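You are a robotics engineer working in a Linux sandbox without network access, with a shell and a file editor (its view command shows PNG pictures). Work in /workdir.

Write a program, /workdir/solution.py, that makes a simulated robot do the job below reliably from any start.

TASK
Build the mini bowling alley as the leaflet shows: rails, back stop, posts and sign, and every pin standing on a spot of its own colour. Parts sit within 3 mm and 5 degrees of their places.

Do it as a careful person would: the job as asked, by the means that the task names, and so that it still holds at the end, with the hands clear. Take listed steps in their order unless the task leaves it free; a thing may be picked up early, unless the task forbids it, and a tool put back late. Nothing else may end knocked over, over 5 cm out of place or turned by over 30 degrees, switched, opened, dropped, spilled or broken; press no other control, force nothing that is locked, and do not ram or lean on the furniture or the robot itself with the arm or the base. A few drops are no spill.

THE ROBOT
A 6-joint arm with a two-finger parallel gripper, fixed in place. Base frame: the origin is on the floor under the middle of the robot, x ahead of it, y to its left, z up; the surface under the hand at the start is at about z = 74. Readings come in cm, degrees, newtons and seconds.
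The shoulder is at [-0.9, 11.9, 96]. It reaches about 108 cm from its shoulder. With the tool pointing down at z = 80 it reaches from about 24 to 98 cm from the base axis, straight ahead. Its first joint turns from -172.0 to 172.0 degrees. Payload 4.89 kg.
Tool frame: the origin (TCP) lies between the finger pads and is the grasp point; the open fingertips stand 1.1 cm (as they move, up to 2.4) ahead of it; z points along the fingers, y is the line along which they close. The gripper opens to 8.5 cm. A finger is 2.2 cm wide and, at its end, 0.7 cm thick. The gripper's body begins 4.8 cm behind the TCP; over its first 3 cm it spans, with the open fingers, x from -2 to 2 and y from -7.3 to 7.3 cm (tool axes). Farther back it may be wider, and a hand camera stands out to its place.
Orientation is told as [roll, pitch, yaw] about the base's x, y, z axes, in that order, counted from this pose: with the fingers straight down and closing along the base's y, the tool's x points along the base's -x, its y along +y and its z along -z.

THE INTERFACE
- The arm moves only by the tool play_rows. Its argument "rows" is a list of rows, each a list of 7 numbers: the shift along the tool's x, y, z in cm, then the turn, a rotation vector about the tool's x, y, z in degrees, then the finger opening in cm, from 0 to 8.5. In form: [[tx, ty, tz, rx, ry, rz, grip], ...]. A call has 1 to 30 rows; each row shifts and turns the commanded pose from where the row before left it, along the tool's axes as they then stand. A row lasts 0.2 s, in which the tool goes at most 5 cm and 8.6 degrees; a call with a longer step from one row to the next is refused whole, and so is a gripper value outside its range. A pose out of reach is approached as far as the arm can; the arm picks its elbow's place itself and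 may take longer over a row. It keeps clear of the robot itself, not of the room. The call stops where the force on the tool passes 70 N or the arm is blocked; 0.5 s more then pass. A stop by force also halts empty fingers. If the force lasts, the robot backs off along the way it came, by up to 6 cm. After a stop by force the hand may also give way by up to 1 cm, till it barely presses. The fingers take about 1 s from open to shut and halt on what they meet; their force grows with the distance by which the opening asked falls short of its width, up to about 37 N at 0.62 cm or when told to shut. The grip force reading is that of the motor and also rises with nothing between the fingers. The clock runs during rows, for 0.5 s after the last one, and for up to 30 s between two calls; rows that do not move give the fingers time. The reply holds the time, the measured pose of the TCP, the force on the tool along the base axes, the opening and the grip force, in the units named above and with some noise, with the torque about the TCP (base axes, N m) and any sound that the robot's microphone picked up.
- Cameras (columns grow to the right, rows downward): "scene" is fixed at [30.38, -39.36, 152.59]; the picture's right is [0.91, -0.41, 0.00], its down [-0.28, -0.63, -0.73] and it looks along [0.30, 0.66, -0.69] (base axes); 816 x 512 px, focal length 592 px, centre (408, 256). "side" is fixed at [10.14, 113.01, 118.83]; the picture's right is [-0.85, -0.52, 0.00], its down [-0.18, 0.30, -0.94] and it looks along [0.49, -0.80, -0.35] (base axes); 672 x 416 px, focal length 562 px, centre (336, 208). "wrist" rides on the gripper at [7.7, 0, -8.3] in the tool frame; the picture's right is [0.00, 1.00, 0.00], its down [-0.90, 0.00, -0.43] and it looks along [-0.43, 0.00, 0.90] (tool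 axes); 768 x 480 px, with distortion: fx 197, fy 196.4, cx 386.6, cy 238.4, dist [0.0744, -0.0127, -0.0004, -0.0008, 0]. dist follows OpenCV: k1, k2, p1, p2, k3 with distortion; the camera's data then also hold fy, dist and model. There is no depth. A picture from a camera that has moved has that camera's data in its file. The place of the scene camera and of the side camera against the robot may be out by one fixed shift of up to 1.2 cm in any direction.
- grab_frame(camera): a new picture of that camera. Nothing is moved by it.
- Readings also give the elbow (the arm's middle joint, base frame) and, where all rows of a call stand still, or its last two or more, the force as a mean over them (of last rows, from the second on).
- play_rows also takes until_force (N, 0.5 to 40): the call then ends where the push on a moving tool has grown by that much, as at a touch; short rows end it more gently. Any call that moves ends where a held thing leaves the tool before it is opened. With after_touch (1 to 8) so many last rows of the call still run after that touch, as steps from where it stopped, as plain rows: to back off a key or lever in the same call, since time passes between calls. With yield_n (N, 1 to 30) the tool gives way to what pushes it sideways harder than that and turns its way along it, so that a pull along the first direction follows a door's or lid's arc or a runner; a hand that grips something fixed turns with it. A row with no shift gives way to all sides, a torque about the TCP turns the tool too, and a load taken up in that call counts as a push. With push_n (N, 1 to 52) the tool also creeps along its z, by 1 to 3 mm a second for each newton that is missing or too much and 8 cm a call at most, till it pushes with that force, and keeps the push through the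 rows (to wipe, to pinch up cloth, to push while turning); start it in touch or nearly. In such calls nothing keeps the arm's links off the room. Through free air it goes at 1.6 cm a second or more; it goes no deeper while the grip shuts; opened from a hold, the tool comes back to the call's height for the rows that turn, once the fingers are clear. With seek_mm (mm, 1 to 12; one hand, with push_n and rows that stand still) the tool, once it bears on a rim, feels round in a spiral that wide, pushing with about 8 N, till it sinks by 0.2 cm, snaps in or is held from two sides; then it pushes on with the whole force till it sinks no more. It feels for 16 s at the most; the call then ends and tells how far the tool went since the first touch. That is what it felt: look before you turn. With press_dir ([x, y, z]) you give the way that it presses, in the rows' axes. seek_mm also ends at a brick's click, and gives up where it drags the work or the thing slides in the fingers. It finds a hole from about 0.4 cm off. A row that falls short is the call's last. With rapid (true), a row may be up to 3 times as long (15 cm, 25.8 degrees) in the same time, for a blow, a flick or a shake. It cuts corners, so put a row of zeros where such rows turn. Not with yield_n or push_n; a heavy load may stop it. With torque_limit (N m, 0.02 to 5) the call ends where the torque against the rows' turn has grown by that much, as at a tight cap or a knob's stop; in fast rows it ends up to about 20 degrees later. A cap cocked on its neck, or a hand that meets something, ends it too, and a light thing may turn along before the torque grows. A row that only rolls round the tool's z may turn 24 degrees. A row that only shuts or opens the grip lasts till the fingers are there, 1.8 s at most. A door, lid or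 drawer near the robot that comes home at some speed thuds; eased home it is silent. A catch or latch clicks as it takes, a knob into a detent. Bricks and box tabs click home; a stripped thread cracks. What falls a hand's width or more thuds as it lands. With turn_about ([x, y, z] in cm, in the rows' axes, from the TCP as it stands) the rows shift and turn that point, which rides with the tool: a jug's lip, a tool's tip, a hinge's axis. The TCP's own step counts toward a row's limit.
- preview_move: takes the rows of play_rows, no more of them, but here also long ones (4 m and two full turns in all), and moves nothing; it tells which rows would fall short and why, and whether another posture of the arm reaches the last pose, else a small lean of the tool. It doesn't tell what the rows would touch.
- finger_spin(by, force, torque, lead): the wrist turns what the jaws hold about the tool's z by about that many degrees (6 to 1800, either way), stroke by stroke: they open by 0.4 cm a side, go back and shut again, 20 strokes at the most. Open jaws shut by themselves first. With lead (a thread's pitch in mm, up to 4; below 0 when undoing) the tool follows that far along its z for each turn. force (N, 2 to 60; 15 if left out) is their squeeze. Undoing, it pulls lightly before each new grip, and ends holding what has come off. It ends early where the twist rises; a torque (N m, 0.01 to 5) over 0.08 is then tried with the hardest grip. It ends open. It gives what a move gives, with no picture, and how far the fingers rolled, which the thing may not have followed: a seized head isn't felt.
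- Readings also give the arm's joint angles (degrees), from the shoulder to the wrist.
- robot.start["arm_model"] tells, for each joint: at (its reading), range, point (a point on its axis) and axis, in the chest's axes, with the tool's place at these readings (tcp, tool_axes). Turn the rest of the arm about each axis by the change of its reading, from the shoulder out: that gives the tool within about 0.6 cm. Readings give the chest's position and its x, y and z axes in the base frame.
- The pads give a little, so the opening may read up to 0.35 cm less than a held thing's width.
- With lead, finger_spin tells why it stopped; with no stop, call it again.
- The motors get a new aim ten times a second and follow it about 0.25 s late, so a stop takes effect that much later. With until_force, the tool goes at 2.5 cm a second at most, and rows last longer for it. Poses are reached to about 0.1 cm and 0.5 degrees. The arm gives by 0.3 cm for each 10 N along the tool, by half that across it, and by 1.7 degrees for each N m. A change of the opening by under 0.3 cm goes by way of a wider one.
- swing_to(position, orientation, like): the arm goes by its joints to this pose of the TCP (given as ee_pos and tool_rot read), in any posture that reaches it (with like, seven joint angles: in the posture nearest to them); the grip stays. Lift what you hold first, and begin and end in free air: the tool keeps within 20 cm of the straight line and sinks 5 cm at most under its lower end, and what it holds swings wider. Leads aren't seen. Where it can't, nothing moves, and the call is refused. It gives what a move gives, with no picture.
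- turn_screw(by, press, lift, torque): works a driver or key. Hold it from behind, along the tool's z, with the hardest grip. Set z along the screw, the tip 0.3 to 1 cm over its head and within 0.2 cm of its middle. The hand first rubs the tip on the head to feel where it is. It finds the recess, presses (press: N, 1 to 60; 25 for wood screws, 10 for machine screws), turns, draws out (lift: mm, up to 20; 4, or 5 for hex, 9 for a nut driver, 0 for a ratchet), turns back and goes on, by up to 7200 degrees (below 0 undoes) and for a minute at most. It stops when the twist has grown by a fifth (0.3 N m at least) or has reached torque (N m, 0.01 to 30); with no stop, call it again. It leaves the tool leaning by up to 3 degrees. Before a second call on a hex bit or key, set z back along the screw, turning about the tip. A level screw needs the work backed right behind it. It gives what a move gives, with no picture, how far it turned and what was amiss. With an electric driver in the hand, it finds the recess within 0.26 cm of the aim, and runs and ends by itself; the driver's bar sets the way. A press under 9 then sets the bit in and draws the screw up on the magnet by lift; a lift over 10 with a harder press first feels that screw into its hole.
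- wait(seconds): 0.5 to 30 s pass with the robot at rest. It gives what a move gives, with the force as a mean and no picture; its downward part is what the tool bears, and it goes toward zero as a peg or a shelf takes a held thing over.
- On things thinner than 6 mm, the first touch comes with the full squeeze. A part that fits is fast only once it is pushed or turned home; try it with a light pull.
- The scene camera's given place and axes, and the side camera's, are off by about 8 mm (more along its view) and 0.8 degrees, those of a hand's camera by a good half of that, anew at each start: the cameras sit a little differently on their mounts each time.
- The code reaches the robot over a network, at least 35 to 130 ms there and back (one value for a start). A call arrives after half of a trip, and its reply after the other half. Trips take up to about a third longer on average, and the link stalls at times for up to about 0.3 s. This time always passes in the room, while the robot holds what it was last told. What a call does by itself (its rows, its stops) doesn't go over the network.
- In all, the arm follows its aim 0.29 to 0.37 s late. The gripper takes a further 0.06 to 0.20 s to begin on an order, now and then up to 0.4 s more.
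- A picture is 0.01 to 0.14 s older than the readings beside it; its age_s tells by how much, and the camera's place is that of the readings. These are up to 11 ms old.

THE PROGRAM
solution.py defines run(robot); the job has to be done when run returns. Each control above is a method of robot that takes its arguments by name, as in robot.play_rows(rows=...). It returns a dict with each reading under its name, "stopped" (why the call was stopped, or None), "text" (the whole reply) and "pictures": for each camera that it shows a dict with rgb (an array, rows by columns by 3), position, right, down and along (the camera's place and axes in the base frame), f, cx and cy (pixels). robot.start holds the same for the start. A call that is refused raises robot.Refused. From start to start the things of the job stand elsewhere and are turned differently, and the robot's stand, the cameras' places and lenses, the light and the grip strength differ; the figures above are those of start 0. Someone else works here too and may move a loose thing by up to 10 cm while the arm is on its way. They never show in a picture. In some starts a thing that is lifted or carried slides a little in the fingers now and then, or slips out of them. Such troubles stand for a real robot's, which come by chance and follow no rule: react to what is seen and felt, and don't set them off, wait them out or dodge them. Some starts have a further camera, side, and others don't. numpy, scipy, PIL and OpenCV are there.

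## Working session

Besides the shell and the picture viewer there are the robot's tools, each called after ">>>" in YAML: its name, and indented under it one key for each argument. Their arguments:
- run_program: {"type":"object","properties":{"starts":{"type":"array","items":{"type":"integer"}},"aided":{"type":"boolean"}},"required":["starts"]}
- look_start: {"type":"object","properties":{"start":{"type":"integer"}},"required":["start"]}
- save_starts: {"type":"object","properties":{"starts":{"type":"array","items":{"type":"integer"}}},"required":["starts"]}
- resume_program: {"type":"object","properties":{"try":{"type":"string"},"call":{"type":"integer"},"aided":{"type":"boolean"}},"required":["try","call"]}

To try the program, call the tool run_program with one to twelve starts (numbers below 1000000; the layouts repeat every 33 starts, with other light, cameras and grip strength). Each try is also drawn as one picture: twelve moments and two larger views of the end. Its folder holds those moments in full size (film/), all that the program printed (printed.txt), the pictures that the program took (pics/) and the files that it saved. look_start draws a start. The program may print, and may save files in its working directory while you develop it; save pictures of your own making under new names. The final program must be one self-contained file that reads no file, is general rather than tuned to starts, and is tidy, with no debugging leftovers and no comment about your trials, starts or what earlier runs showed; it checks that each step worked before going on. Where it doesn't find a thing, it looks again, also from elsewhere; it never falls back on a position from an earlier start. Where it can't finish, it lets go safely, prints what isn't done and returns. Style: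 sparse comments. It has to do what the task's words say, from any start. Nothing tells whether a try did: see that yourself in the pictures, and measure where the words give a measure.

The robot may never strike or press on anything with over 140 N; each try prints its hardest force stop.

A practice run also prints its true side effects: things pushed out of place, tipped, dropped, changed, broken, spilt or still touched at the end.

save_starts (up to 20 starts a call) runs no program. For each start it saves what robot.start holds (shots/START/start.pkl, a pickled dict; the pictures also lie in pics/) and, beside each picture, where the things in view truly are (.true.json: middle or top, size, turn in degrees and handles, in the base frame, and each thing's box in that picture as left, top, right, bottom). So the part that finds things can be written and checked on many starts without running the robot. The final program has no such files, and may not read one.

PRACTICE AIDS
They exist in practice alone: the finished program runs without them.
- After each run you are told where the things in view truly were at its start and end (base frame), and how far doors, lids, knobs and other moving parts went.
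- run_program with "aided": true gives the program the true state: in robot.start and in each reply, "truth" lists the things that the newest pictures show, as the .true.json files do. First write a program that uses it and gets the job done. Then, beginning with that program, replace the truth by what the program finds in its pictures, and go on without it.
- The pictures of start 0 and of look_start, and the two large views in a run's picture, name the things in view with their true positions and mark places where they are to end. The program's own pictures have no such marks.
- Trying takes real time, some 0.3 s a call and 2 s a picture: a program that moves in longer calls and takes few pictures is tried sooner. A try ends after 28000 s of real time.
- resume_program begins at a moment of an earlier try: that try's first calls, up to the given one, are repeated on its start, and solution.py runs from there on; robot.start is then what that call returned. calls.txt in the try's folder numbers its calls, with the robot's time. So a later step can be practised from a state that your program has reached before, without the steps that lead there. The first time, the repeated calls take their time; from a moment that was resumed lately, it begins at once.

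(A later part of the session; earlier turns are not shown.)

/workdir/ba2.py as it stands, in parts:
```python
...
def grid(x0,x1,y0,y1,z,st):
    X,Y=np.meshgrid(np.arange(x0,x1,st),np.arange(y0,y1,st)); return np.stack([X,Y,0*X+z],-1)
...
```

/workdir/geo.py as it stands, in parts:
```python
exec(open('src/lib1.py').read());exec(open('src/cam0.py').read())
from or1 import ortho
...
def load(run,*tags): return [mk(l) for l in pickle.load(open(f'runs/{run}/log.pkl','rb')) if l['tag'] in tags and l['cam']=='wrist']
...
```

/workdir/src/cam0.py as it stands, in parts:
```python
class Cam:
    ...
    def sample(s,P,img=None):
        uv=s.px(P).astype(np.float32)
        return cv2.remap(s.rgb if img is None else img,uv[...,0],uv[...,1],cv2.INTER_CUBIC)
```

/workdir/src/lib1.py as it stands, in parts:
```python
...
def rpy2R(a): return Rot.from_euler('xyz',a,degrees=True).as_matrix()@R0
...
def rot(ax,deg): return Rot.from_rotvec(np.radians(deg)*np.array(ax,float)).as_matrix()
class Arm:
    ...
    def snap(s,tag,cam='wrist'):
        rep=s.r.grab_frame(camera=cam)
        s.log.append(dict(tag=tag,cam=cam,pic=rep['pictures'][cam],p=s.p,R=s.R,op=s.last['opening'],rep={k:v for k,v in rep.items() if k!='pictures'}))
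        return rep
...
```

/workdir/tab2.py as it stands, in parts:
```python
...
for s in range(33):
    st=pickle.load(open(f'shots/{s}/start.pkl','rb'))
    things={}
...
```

View /workdir/v/a.png

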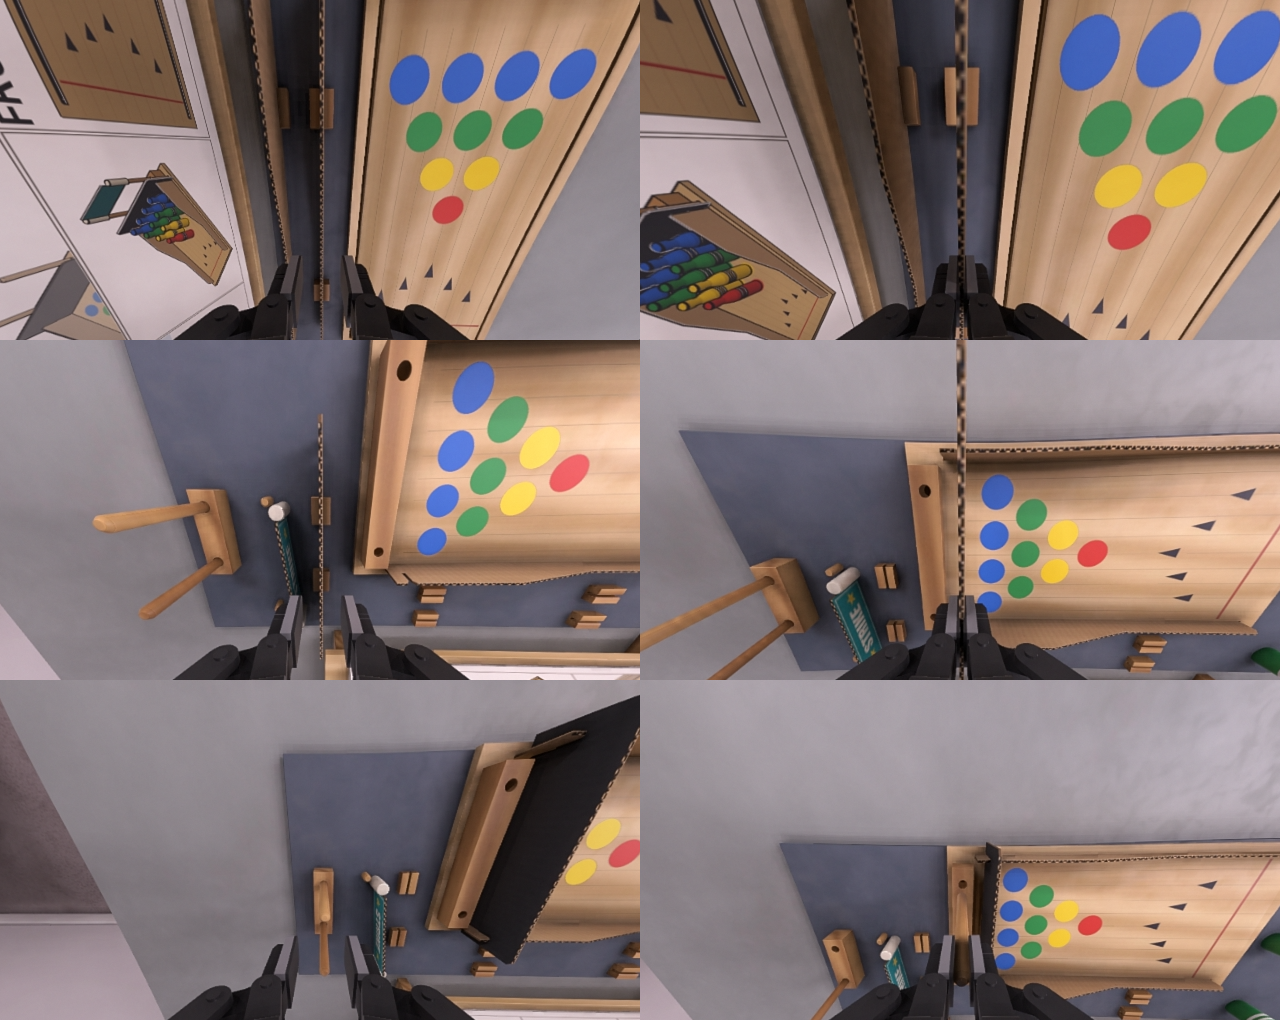

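View /workdir/v/b.png

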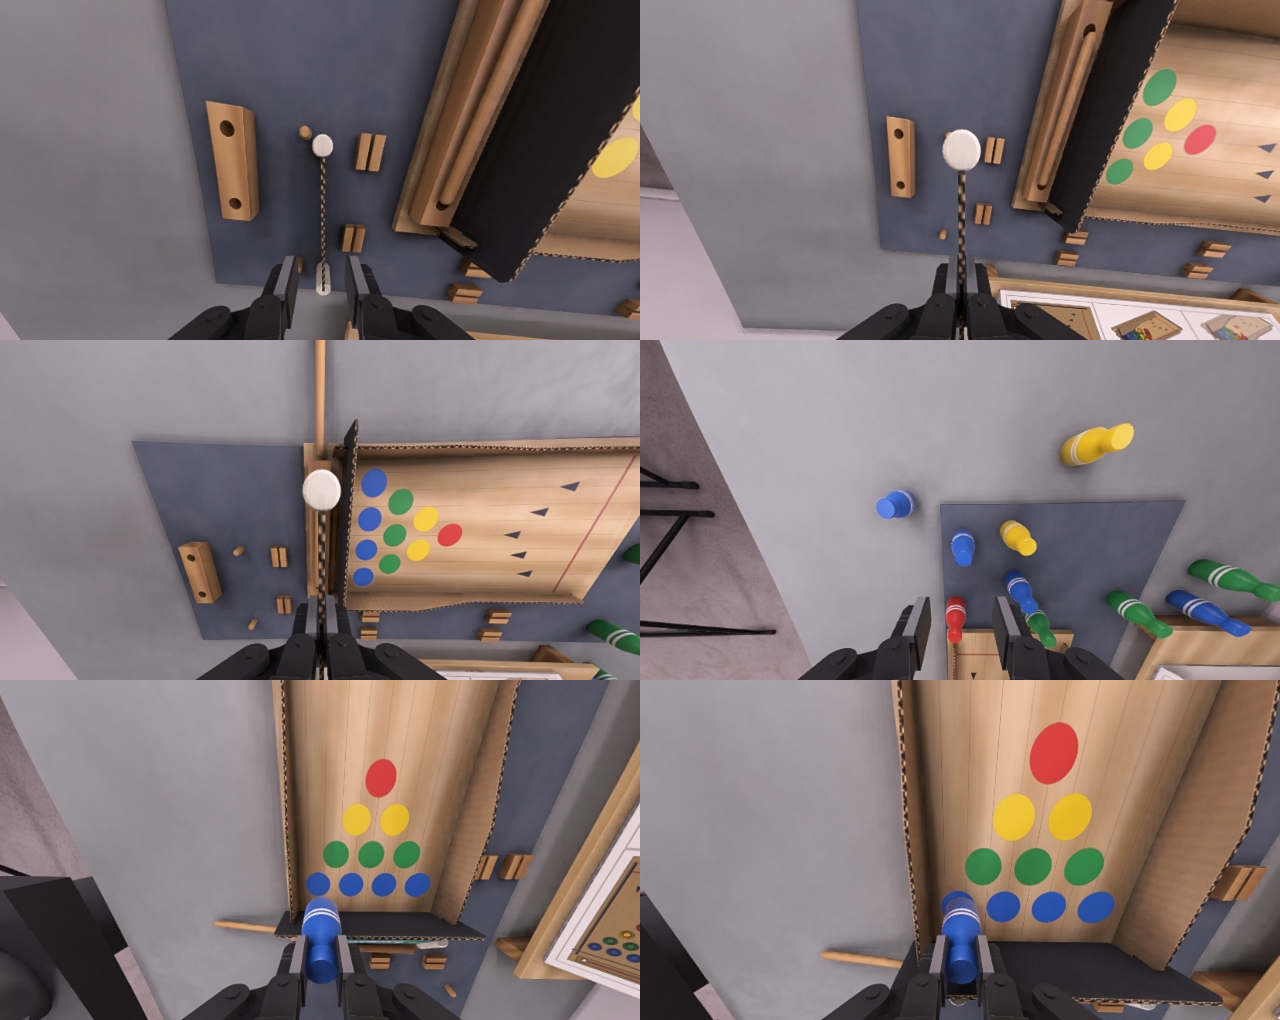

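```bash
cd /workdir && cat > common.py <<'EOF'
import numpy as np, pickle, json, cv2
def truth(s):
    things={}
    for c in ('scene','wrist','side'):
        for t in json.load(open(f'/workdir/shots/{s}/pics/000_{c}.true.json'))['things']:
            things[(t['name'],tuple(t['centre']))]=t
    return list(things.values())
def true_lane(s):
    T=truth(s); b=[t for t in T if t['name']=='back stop'][0]; r=[t for t in T if t['name']=='side rail']
    a=np.radians(b['yaw']); 
    rc=np.mean([t['centre'] for t in r],0)[:2]
    for a in (a,a+np.pi):
        X=np.array([np.cos(a),np.sin(a)]);Y=np.array([-X[1],X[0]])
        if (rc-b['centre'][:2])@Y>0: break
    o=np.array(b['centre'][:2])-7.6*X+26.5*Y
    return np.r_[o,76.3],a
EOF
cat > col.py <<'EOF'
from common import *
exec(open('src/lib1.py').read());exec(open('src/cam0.py').read())
rows={}
ims=[]
for s in range(33):
    st=pickle.load(open(f'shots/{s}/start.pkl','rb')); o,a=true_lane(s); R=rot([0,0,1],np.degrees(a))
    c=Cam(st['pictures']['scene'])
    U,W=np.meshgrid(np.arange(-25,50,0.4),np.arange(55,-52,-0.4))
    P=o+np.stack([U,W,0*U],-1)@R.T
    im=np.ascontiguousarray(c.sample(P)[...,::-1]); cv2.putText(im,str(s),(3,14),0,0.5,(0,255,255)); ims.append(im)
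cv2.imwrite('v/a.png',np.vstack([np.hstack(ims[i:i+11]) for i in (0,11,22)]))
EOF
python col.py
```

```text
(no output)
```

View /workdir/v/a.png

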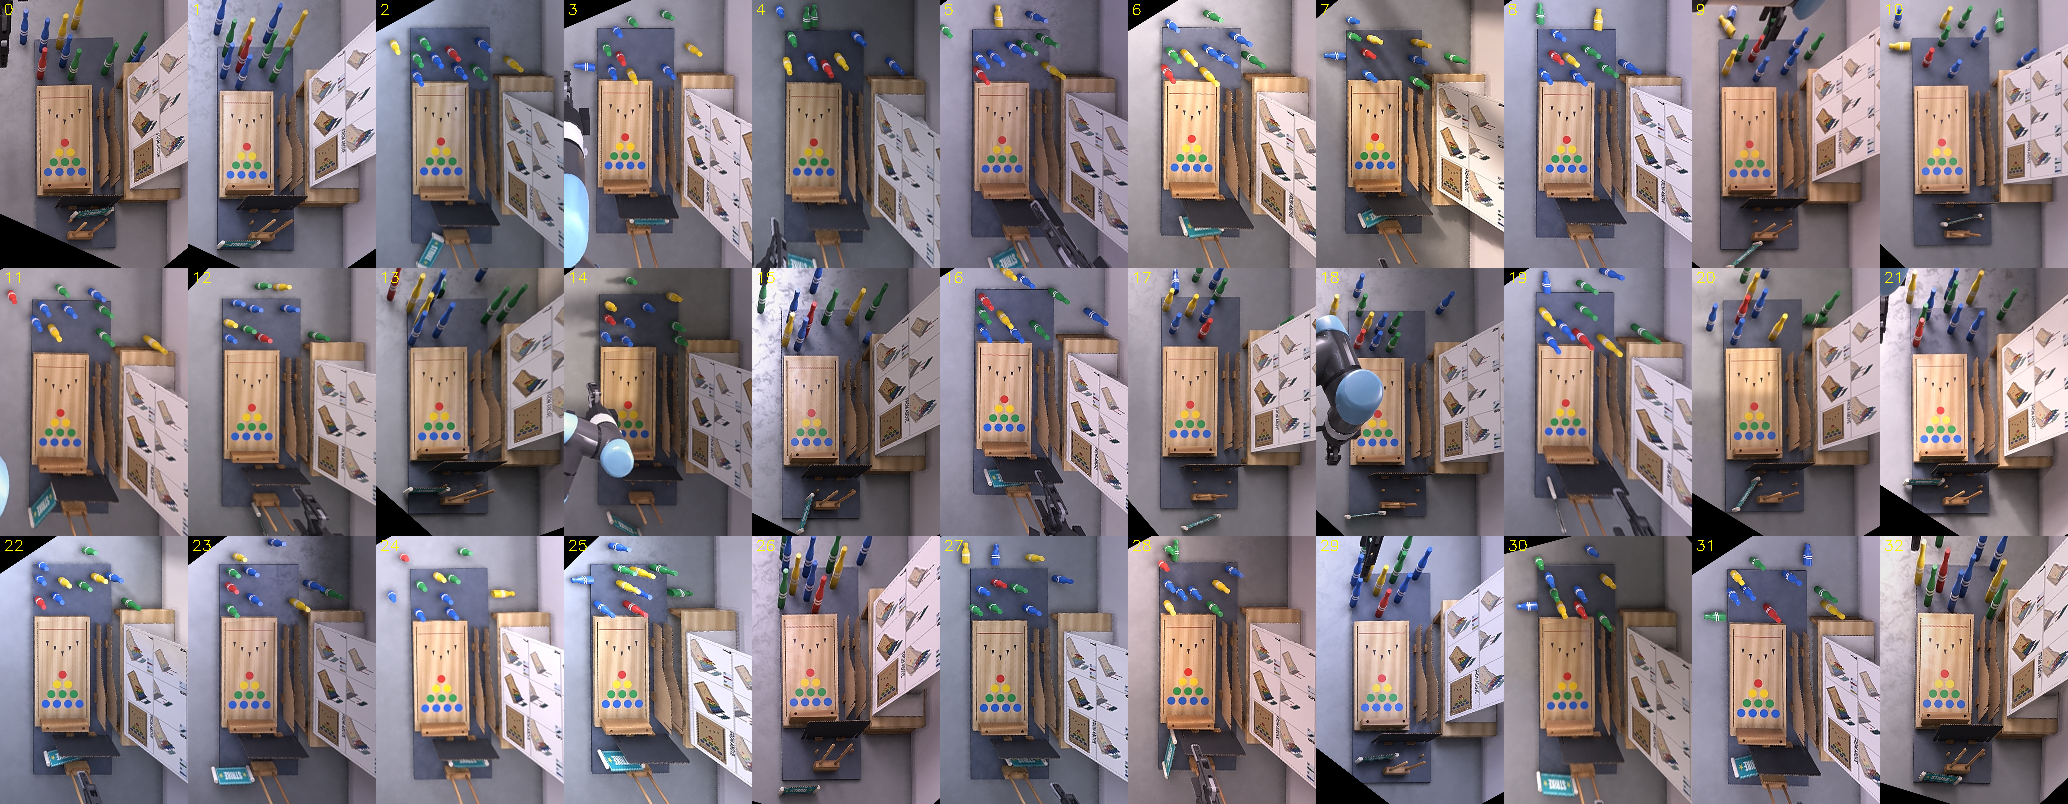

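```bash
cd /workdir && cat > col2.py <<'EOF'
from common import *
exec(open('src/lib1.py').read());exec(open('src/cam0.py').read())
import matplotlib; matplotlib.use('Agg'); import matplotlib.pyplot as plt
SP=np.array([(4.5*(j-r/2),-1.2-3.897*r,0) for r in range(4) for j in range(r+1)]); SC=[r for r in range(4) for j in range(r+1)]
fig,ax=plt.subplots(1,2,figsize=(16,8))
for s in range(33):
  st=pickle.load(open(f'shots/{s}/start.pkl','rb')); o,a=true_lane(s); R=rot([0,0,1],np.degrees(a))
  for cam in('scene','side'):
    c=Cam(st['pictures'][cam]); f=cv2.GaussianBlur(c.rgb.astype(np.float32),(0,0),0.7)+4
    lc=np.dstack([np.log(f[...,0]/f[...,1]),np.log(f[...,2]/f[...,1])])
    g=np.median(lc.reshape(-1,2),0)
    if cam=='scene': print(s,g,end=' ')
    for k,gg in enumerate((0,g)):
      def pl(P,col,m='.'):
        v=c.sample(np.array(P)[None],lc)[0]-gg; ax[k].plot(v[:,0],v[:,1],m,color=col,ms=3)
      if cam=='scene':
        for r,col in enumerate('rygb'): pl(o+SP[np.array(SC)==r]@R.T,col,'o')
        pl(o+np.array([(x,y,0) for x in(-7,7) for y in (0,3,12)])@R.T,'brown')
        pl(o+np.array([(x,y,-1.4) for x in(-5,0,5) for y in (-24,38)])@R.T,'k')
        pl(o+np.array([(-15,y,-2.3) for y in (-20,0,20)])@R.T,'gray')
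      for t in truth(s):
        if 'pin' in t['name'] and t['tilt']<5: pl([np.array(t['centre'])+[0,0,dz] for dz in(-2.6,1)],t['name'][0],'x')
for a in ax: a.grid()
plt.savefig('v/a.png',dpi=70)
EOF
python col2.py
```

```text
Traceback (most recent call last):
  File "/workdir/col2.py", line 3, in <module>
    import matplotlib; matplotlib.use('Agg'); import matplotlib.pyplot as plt
    ^^^^^^^^^^^^^^^^^
ModuleNotFoundError: No module named 'matplotlib'
```

View /workdir/v/a.png

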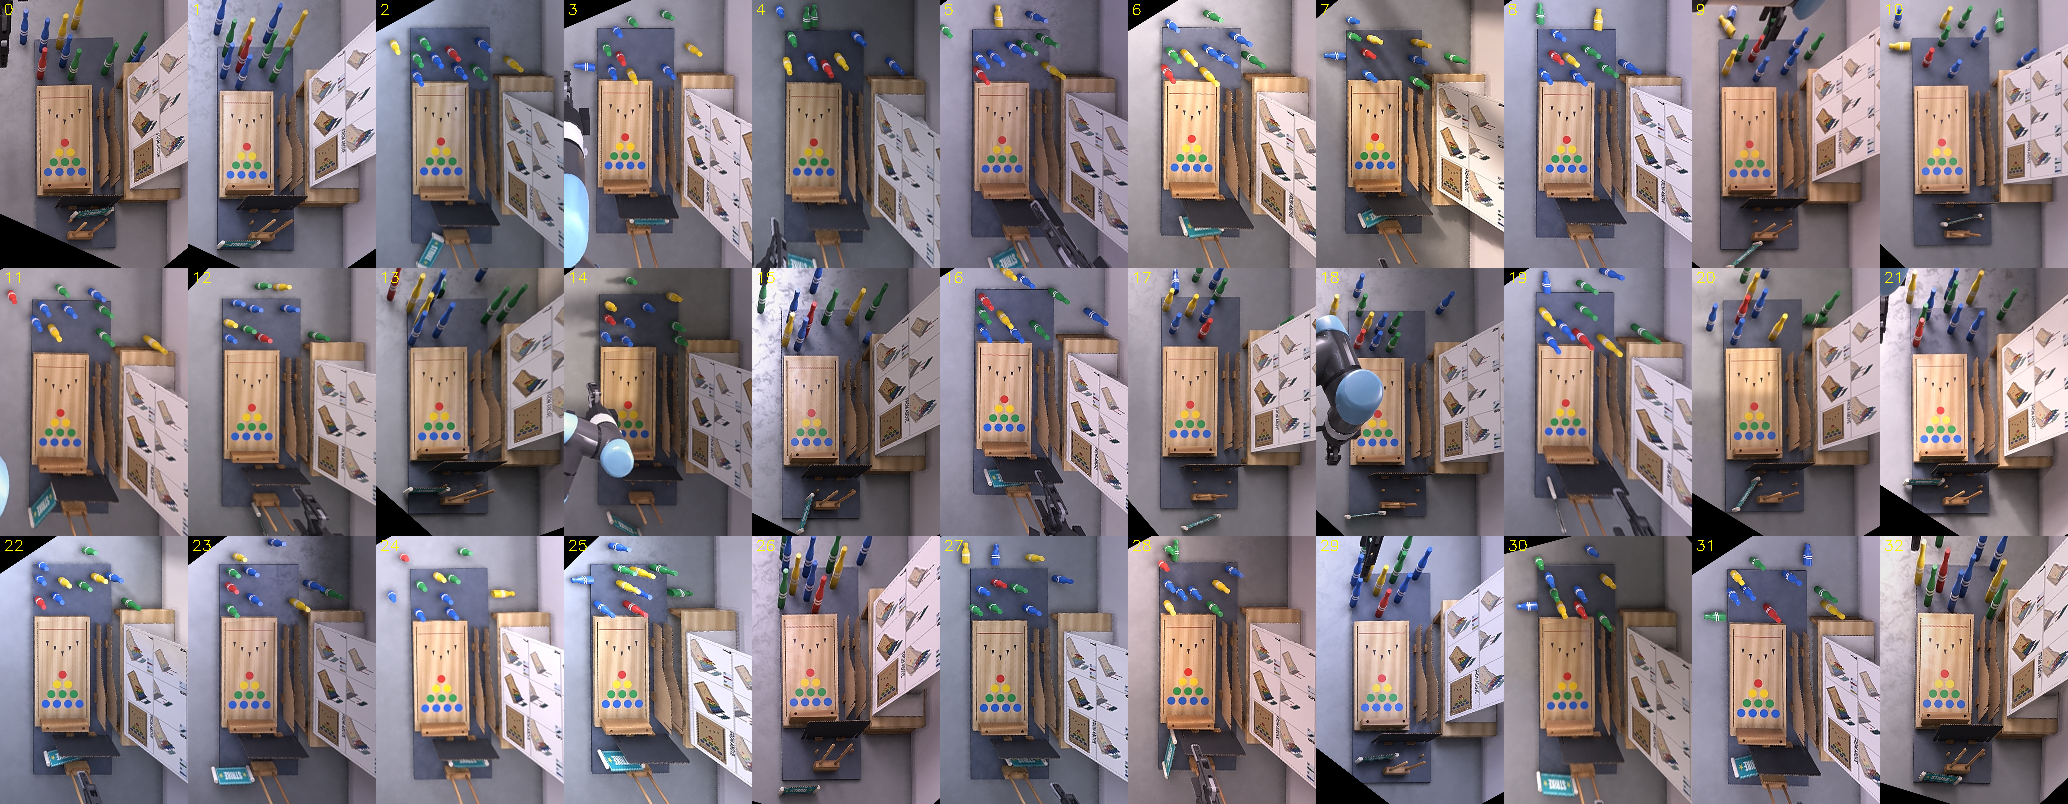

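```bash
cd /workdir && cat > col2.py <<'EOF'
from common import *
exec(open('src/lib1.py').read());exec(open('src/cam0.py').read())
SP=np.array([(4.5*(j-r/2),-1.2-3.897*r,0) for r in range(4) for j in range(r+1)]); SC=[r for r in range(4) for j in range(r+1)]
im=np.full((600,600,3),255,np.uint8)
for v in np.arange(-2,2.1,.5): k=int(300+v*130); cv2.line(im,(k,0),(k,600),(220,)*3); cv2.line(im,(0,k),(600,k),(220,)*3); cv2.putText(im,str(v),(k,595),0,.35,(0,0,0)); cv2.putText(im,str(-v),(2,k),0,.35,(0,0,0))
C=dict(r=(0,0,255),y=(0,200,220),g=(0,160,0),b=(255,0,0),brown=(30,90,150),k=(0,0,0),gray=(150,150,150))
for s in range(33):
  st=pickle.load(open(f'shots/{s}/start.pkl','rb')); o,a=true_lane(s); R=rot([0,0,1],np.degrees(a))
  for cam in('scene','side'):
    c=Cam(st['pictures'][cam]); f=cv2.GaussianBlur(c.rgb.astype(np.float32),(0,0),0.7)+4
    lc=np.dstack([np.log(f[...,0]/f[...,1]),np.log(f[...,2]/f[...,1])])
    g=np.median(lc.reshape(-1,2),0)
    if cam=='scene': print(s,g,end=' ')
    def pl(P,col,m=0):
        for v in c.sample(np.array(P)[None],lc)[0]-g:
            p=(int(300+v[0]*130),int(300-v[1]*130))
            cv2.circle(im,p,2,C[col],-1) if m==0 else cv2.drawMarker(im,p,C[col],1,4)
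    if cam=='scene':
        for r,col in enumerate('rygb'): pl(o+SP[np.array(SC)==r]@R.T,col)
        pl(o+np.array([(x,y,0) for x in(-7,7) for y in (0,3,12)])@R.T,'brown')
        pl(o+np.array([(x,y,-1.4) for x in(-5,0,5) for y in (-24,38)])@R.T,'k')
        pl(o+np.array([(-15,y,-2.3) for y in (-20,0,20)])@R.T,'gray')
    for t in truth(s):
        if 'pin' in t['name'] and t['tilt']<5: pl([np.array(t['centre'])+[0,0,dz] for dz in(-2.6,1)],t['name'][0],1)
cv2.imwrite('v/a.png',im)
EOF
python col2.py
```

```text
0 [0.09 0.06] 1 [0.04 0.11] 2 [-0.03  0.14] 3 [0.05 0.1 ] 4 [0.01 0.1 ] 5 [0.06 0.15] 6 [0.08 0.03] 7 [0.08 0.02] 8 [0.04 0.14] 9 [0.13 0.05] 10 [0.08 0.08] 11 [0.09 0.06] 12 [0.05 0.06] 13 [0.05 0.06] 14 [0.07 0.07] 15 [0.06 0.08] 16 [0.05 0.12] 17 [0.08 0.06] 18 [0.06 0.08] 19 [0.04 0.12] 20 [0.09 0.06] 21 [0.1  0.04] 22 [-0.    0.14] 23 [0.03 0.13] 24 [0.04 0.1 ] 25 [0.   0.12] 26 [0.1 0.1] 27 [-0.    0.13] 28 [0.13 0.04] 29 [0.02 0.16] 30 [0.09 0.03] 31 [0.05 0.13] 32 [0.08 0.05] 
```

View /workdir/v/a.png

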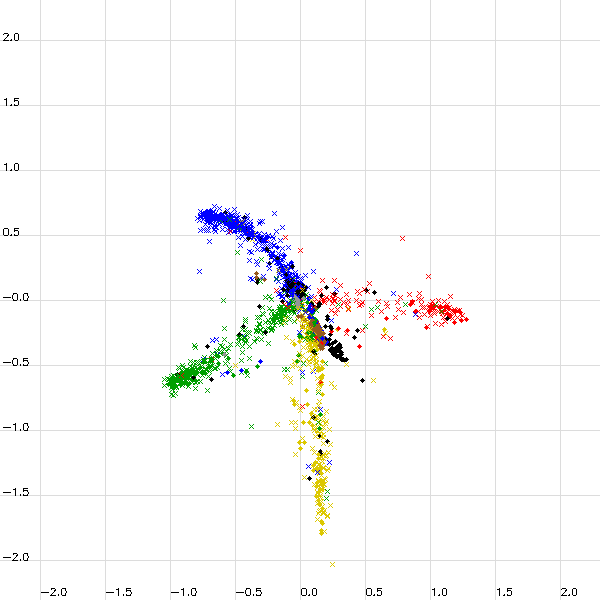

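```bash
cd /workdir
python -c "
import pickle,numpy as np
exec(open('src/lib1.py').read())
import cv2
ims=[]
for i in range(33):
    s=pickle.load(open(f'shots/{i}/start.pkl','rb')); w=s['pictures']['wrist']; R=rpy2R(s['tool_rot'])
    C=np.array([w['right'],w['down'],w['along']]).T
    if i%2==0: print(i,w['rgb'].shape,w['f'],w['cx'],w['cy'],w.get('dist'),w.get('model'),R.T@(w['position']-s['ee_pos']),Rot.from_matrix(R.T@C).as_euler('xyz',degrees=True),s['pictures']['scene']['rgb'].shape,s['pictures']['scene']['f'],s['pictures']['scene'].get('dist'))
print(set(tuple(pickle.load(open(f'shots/{i}/start.pkl','rb'))['pictures']['wrist'].keys()) for i in range(33)))
"
```

```text
0 (480, 768, 3) 197.0 386.6 238.4 [ 0.07 -0.01 -0.   -0.    0.  ] radial [ 7.71  0.05 -8.27] [-25.41  -0.08  89.93] (512, 816, 3) 592.4 None
2 (480, 768, 3) 197.0 386.6 238.4 [ 0.07 -0.01 -0.   -0.    0.  ] radial [ 7.64  0.   -8.28] [-25.46   0.04  89.99] (512, 816, 3) 672.5 None
4 (480, 768, 3) 197.0 386.6 238.4 [ 0.07 -0.01 -0.   -0.    0.  ] radial [ 7.69 -0.08 -8.26] [-25.48  -0.03  89.99] (512, 816, 3) 471.9 None
6 (480, 768, 3) 197.0 386.6 238.4 [ 0.07 -0.01 -0.   -0.    0.  ] radial [ 7.73 -0.05 -8.27] [-25.51   0.03  90.09] (512, 816, 3) 529.1 None
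8 (480, 768, 3) 197.0 386.6 238.4 [ 0.07 -0.01 -0.   -0.    0.  ] radial [ 7.73  0.03 -8.28] [-25.49  -0.02  90.06] (512, 816, 3) 499.7 None
10 (480, 768, 3) 197.0 386.6 238.4 [ 0.07 -0.01 -0.   -0.    0.  ] radial [ 7.73 -0.05 -8.29] [-25.4   -0.05  90.  ] (512, 816, 3) 500.0 None
12 (480, 768, 3) 197.0 386.6 238.4 [ 0.07 -0.01 -0.   -0.    0.  ] radial [ 7.65 -0.02 -8.3 ] [-25.42  -0.02  90.02] (512, 816, 3) 555.4 None
14 (480, 768, 3) 197.0 386.6 238.4 [ 0.07 -0.01 -0.   -0.    0.  ] radial [ 7.68 -0.06 -8.25] [-25.47  -0.06  90.03] (512, 816, 3) 621.9 None
16 (480, 768, 3) 197.0 386.6 238.4 [ 0.07 -0.01 -0.   -0.    0.  ] radial [ 7.46 -0.06 -7.82] [-25.55   0.01  90.01] (512, 816, 3) 703.4 None
18 (480, 768, 3) 197.0 386.6 238.4 [ 0.07 -0.01 -0.   -0.    0.  ] radial [ 7.73 -0.04 -8.28] [-25.49  -0.07  90.02] (512, 816, 3) 534.8 None
20 (480, 768, 3) 197.0 386.6 238.4 [ 0.07 -0.01 -0.   -0.    0.  ] radial [ 7.67 -0.07 -8.28] [-25.45   0.04  89.92] (512, 816, 3) 514.6 None
22 (480, 768, 3) 197.0 386.6 238.4 [ 0.07 -0.01 -0.   -0.    0.  ] radial [ 7.6   0.   -8.21] [-25.57  -0.02  89.91] (512, 816, 3) 582.6 None
24 (480, 768, 3) 197.0 386.6 238.4 [ 0.07 -0.01 -0.   -0.    0.  ] radial [ 7.69 -0.05 -8.27] [-25.47   0.04  89.93] (512, 816, 3) 484.1 None
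26 (480, 768, 3) 197.0 386.6 238.4 [ 0.07 -0.01 -0.   -0.    0.  ] radial [ 7.64 -0.02 -8.26] [-25.42   0.04  90.05] (512, 816, 3) 514.0 None
28 (480, 768, 3) 197.0 386.6 238.4 [ 0.07 -0.01 -0.   -0.    0.  ] radial [ 7.65  0.03 -8.28] [-25.51  -0.14  90.07] (512, 816, 3) 504.5 None
30 (480, 768, 3) 197.0 386.6 238.4 [ 0.07 -0.01 -0.   -0.    0.  ] radial [ 7.72 -0.01 -8.28] [-25.46  -0.    89.9 ] (512, 816, 3) 519.0 None
32 (480, 768, 3) 197.0 386.6 238.4 [ 0.07 -0.01 -0.   -0.    0.  ] radial [ 7.64 -0.06 -8.29] [-25.44   0.04  89.97] (512, 816, 3) 540.7 None
{('position', 'right', 'down', 'along', 'f', 'cx', 'cy', 'fy', 'dist', 'model', 'age_s', 'rgb')}
```

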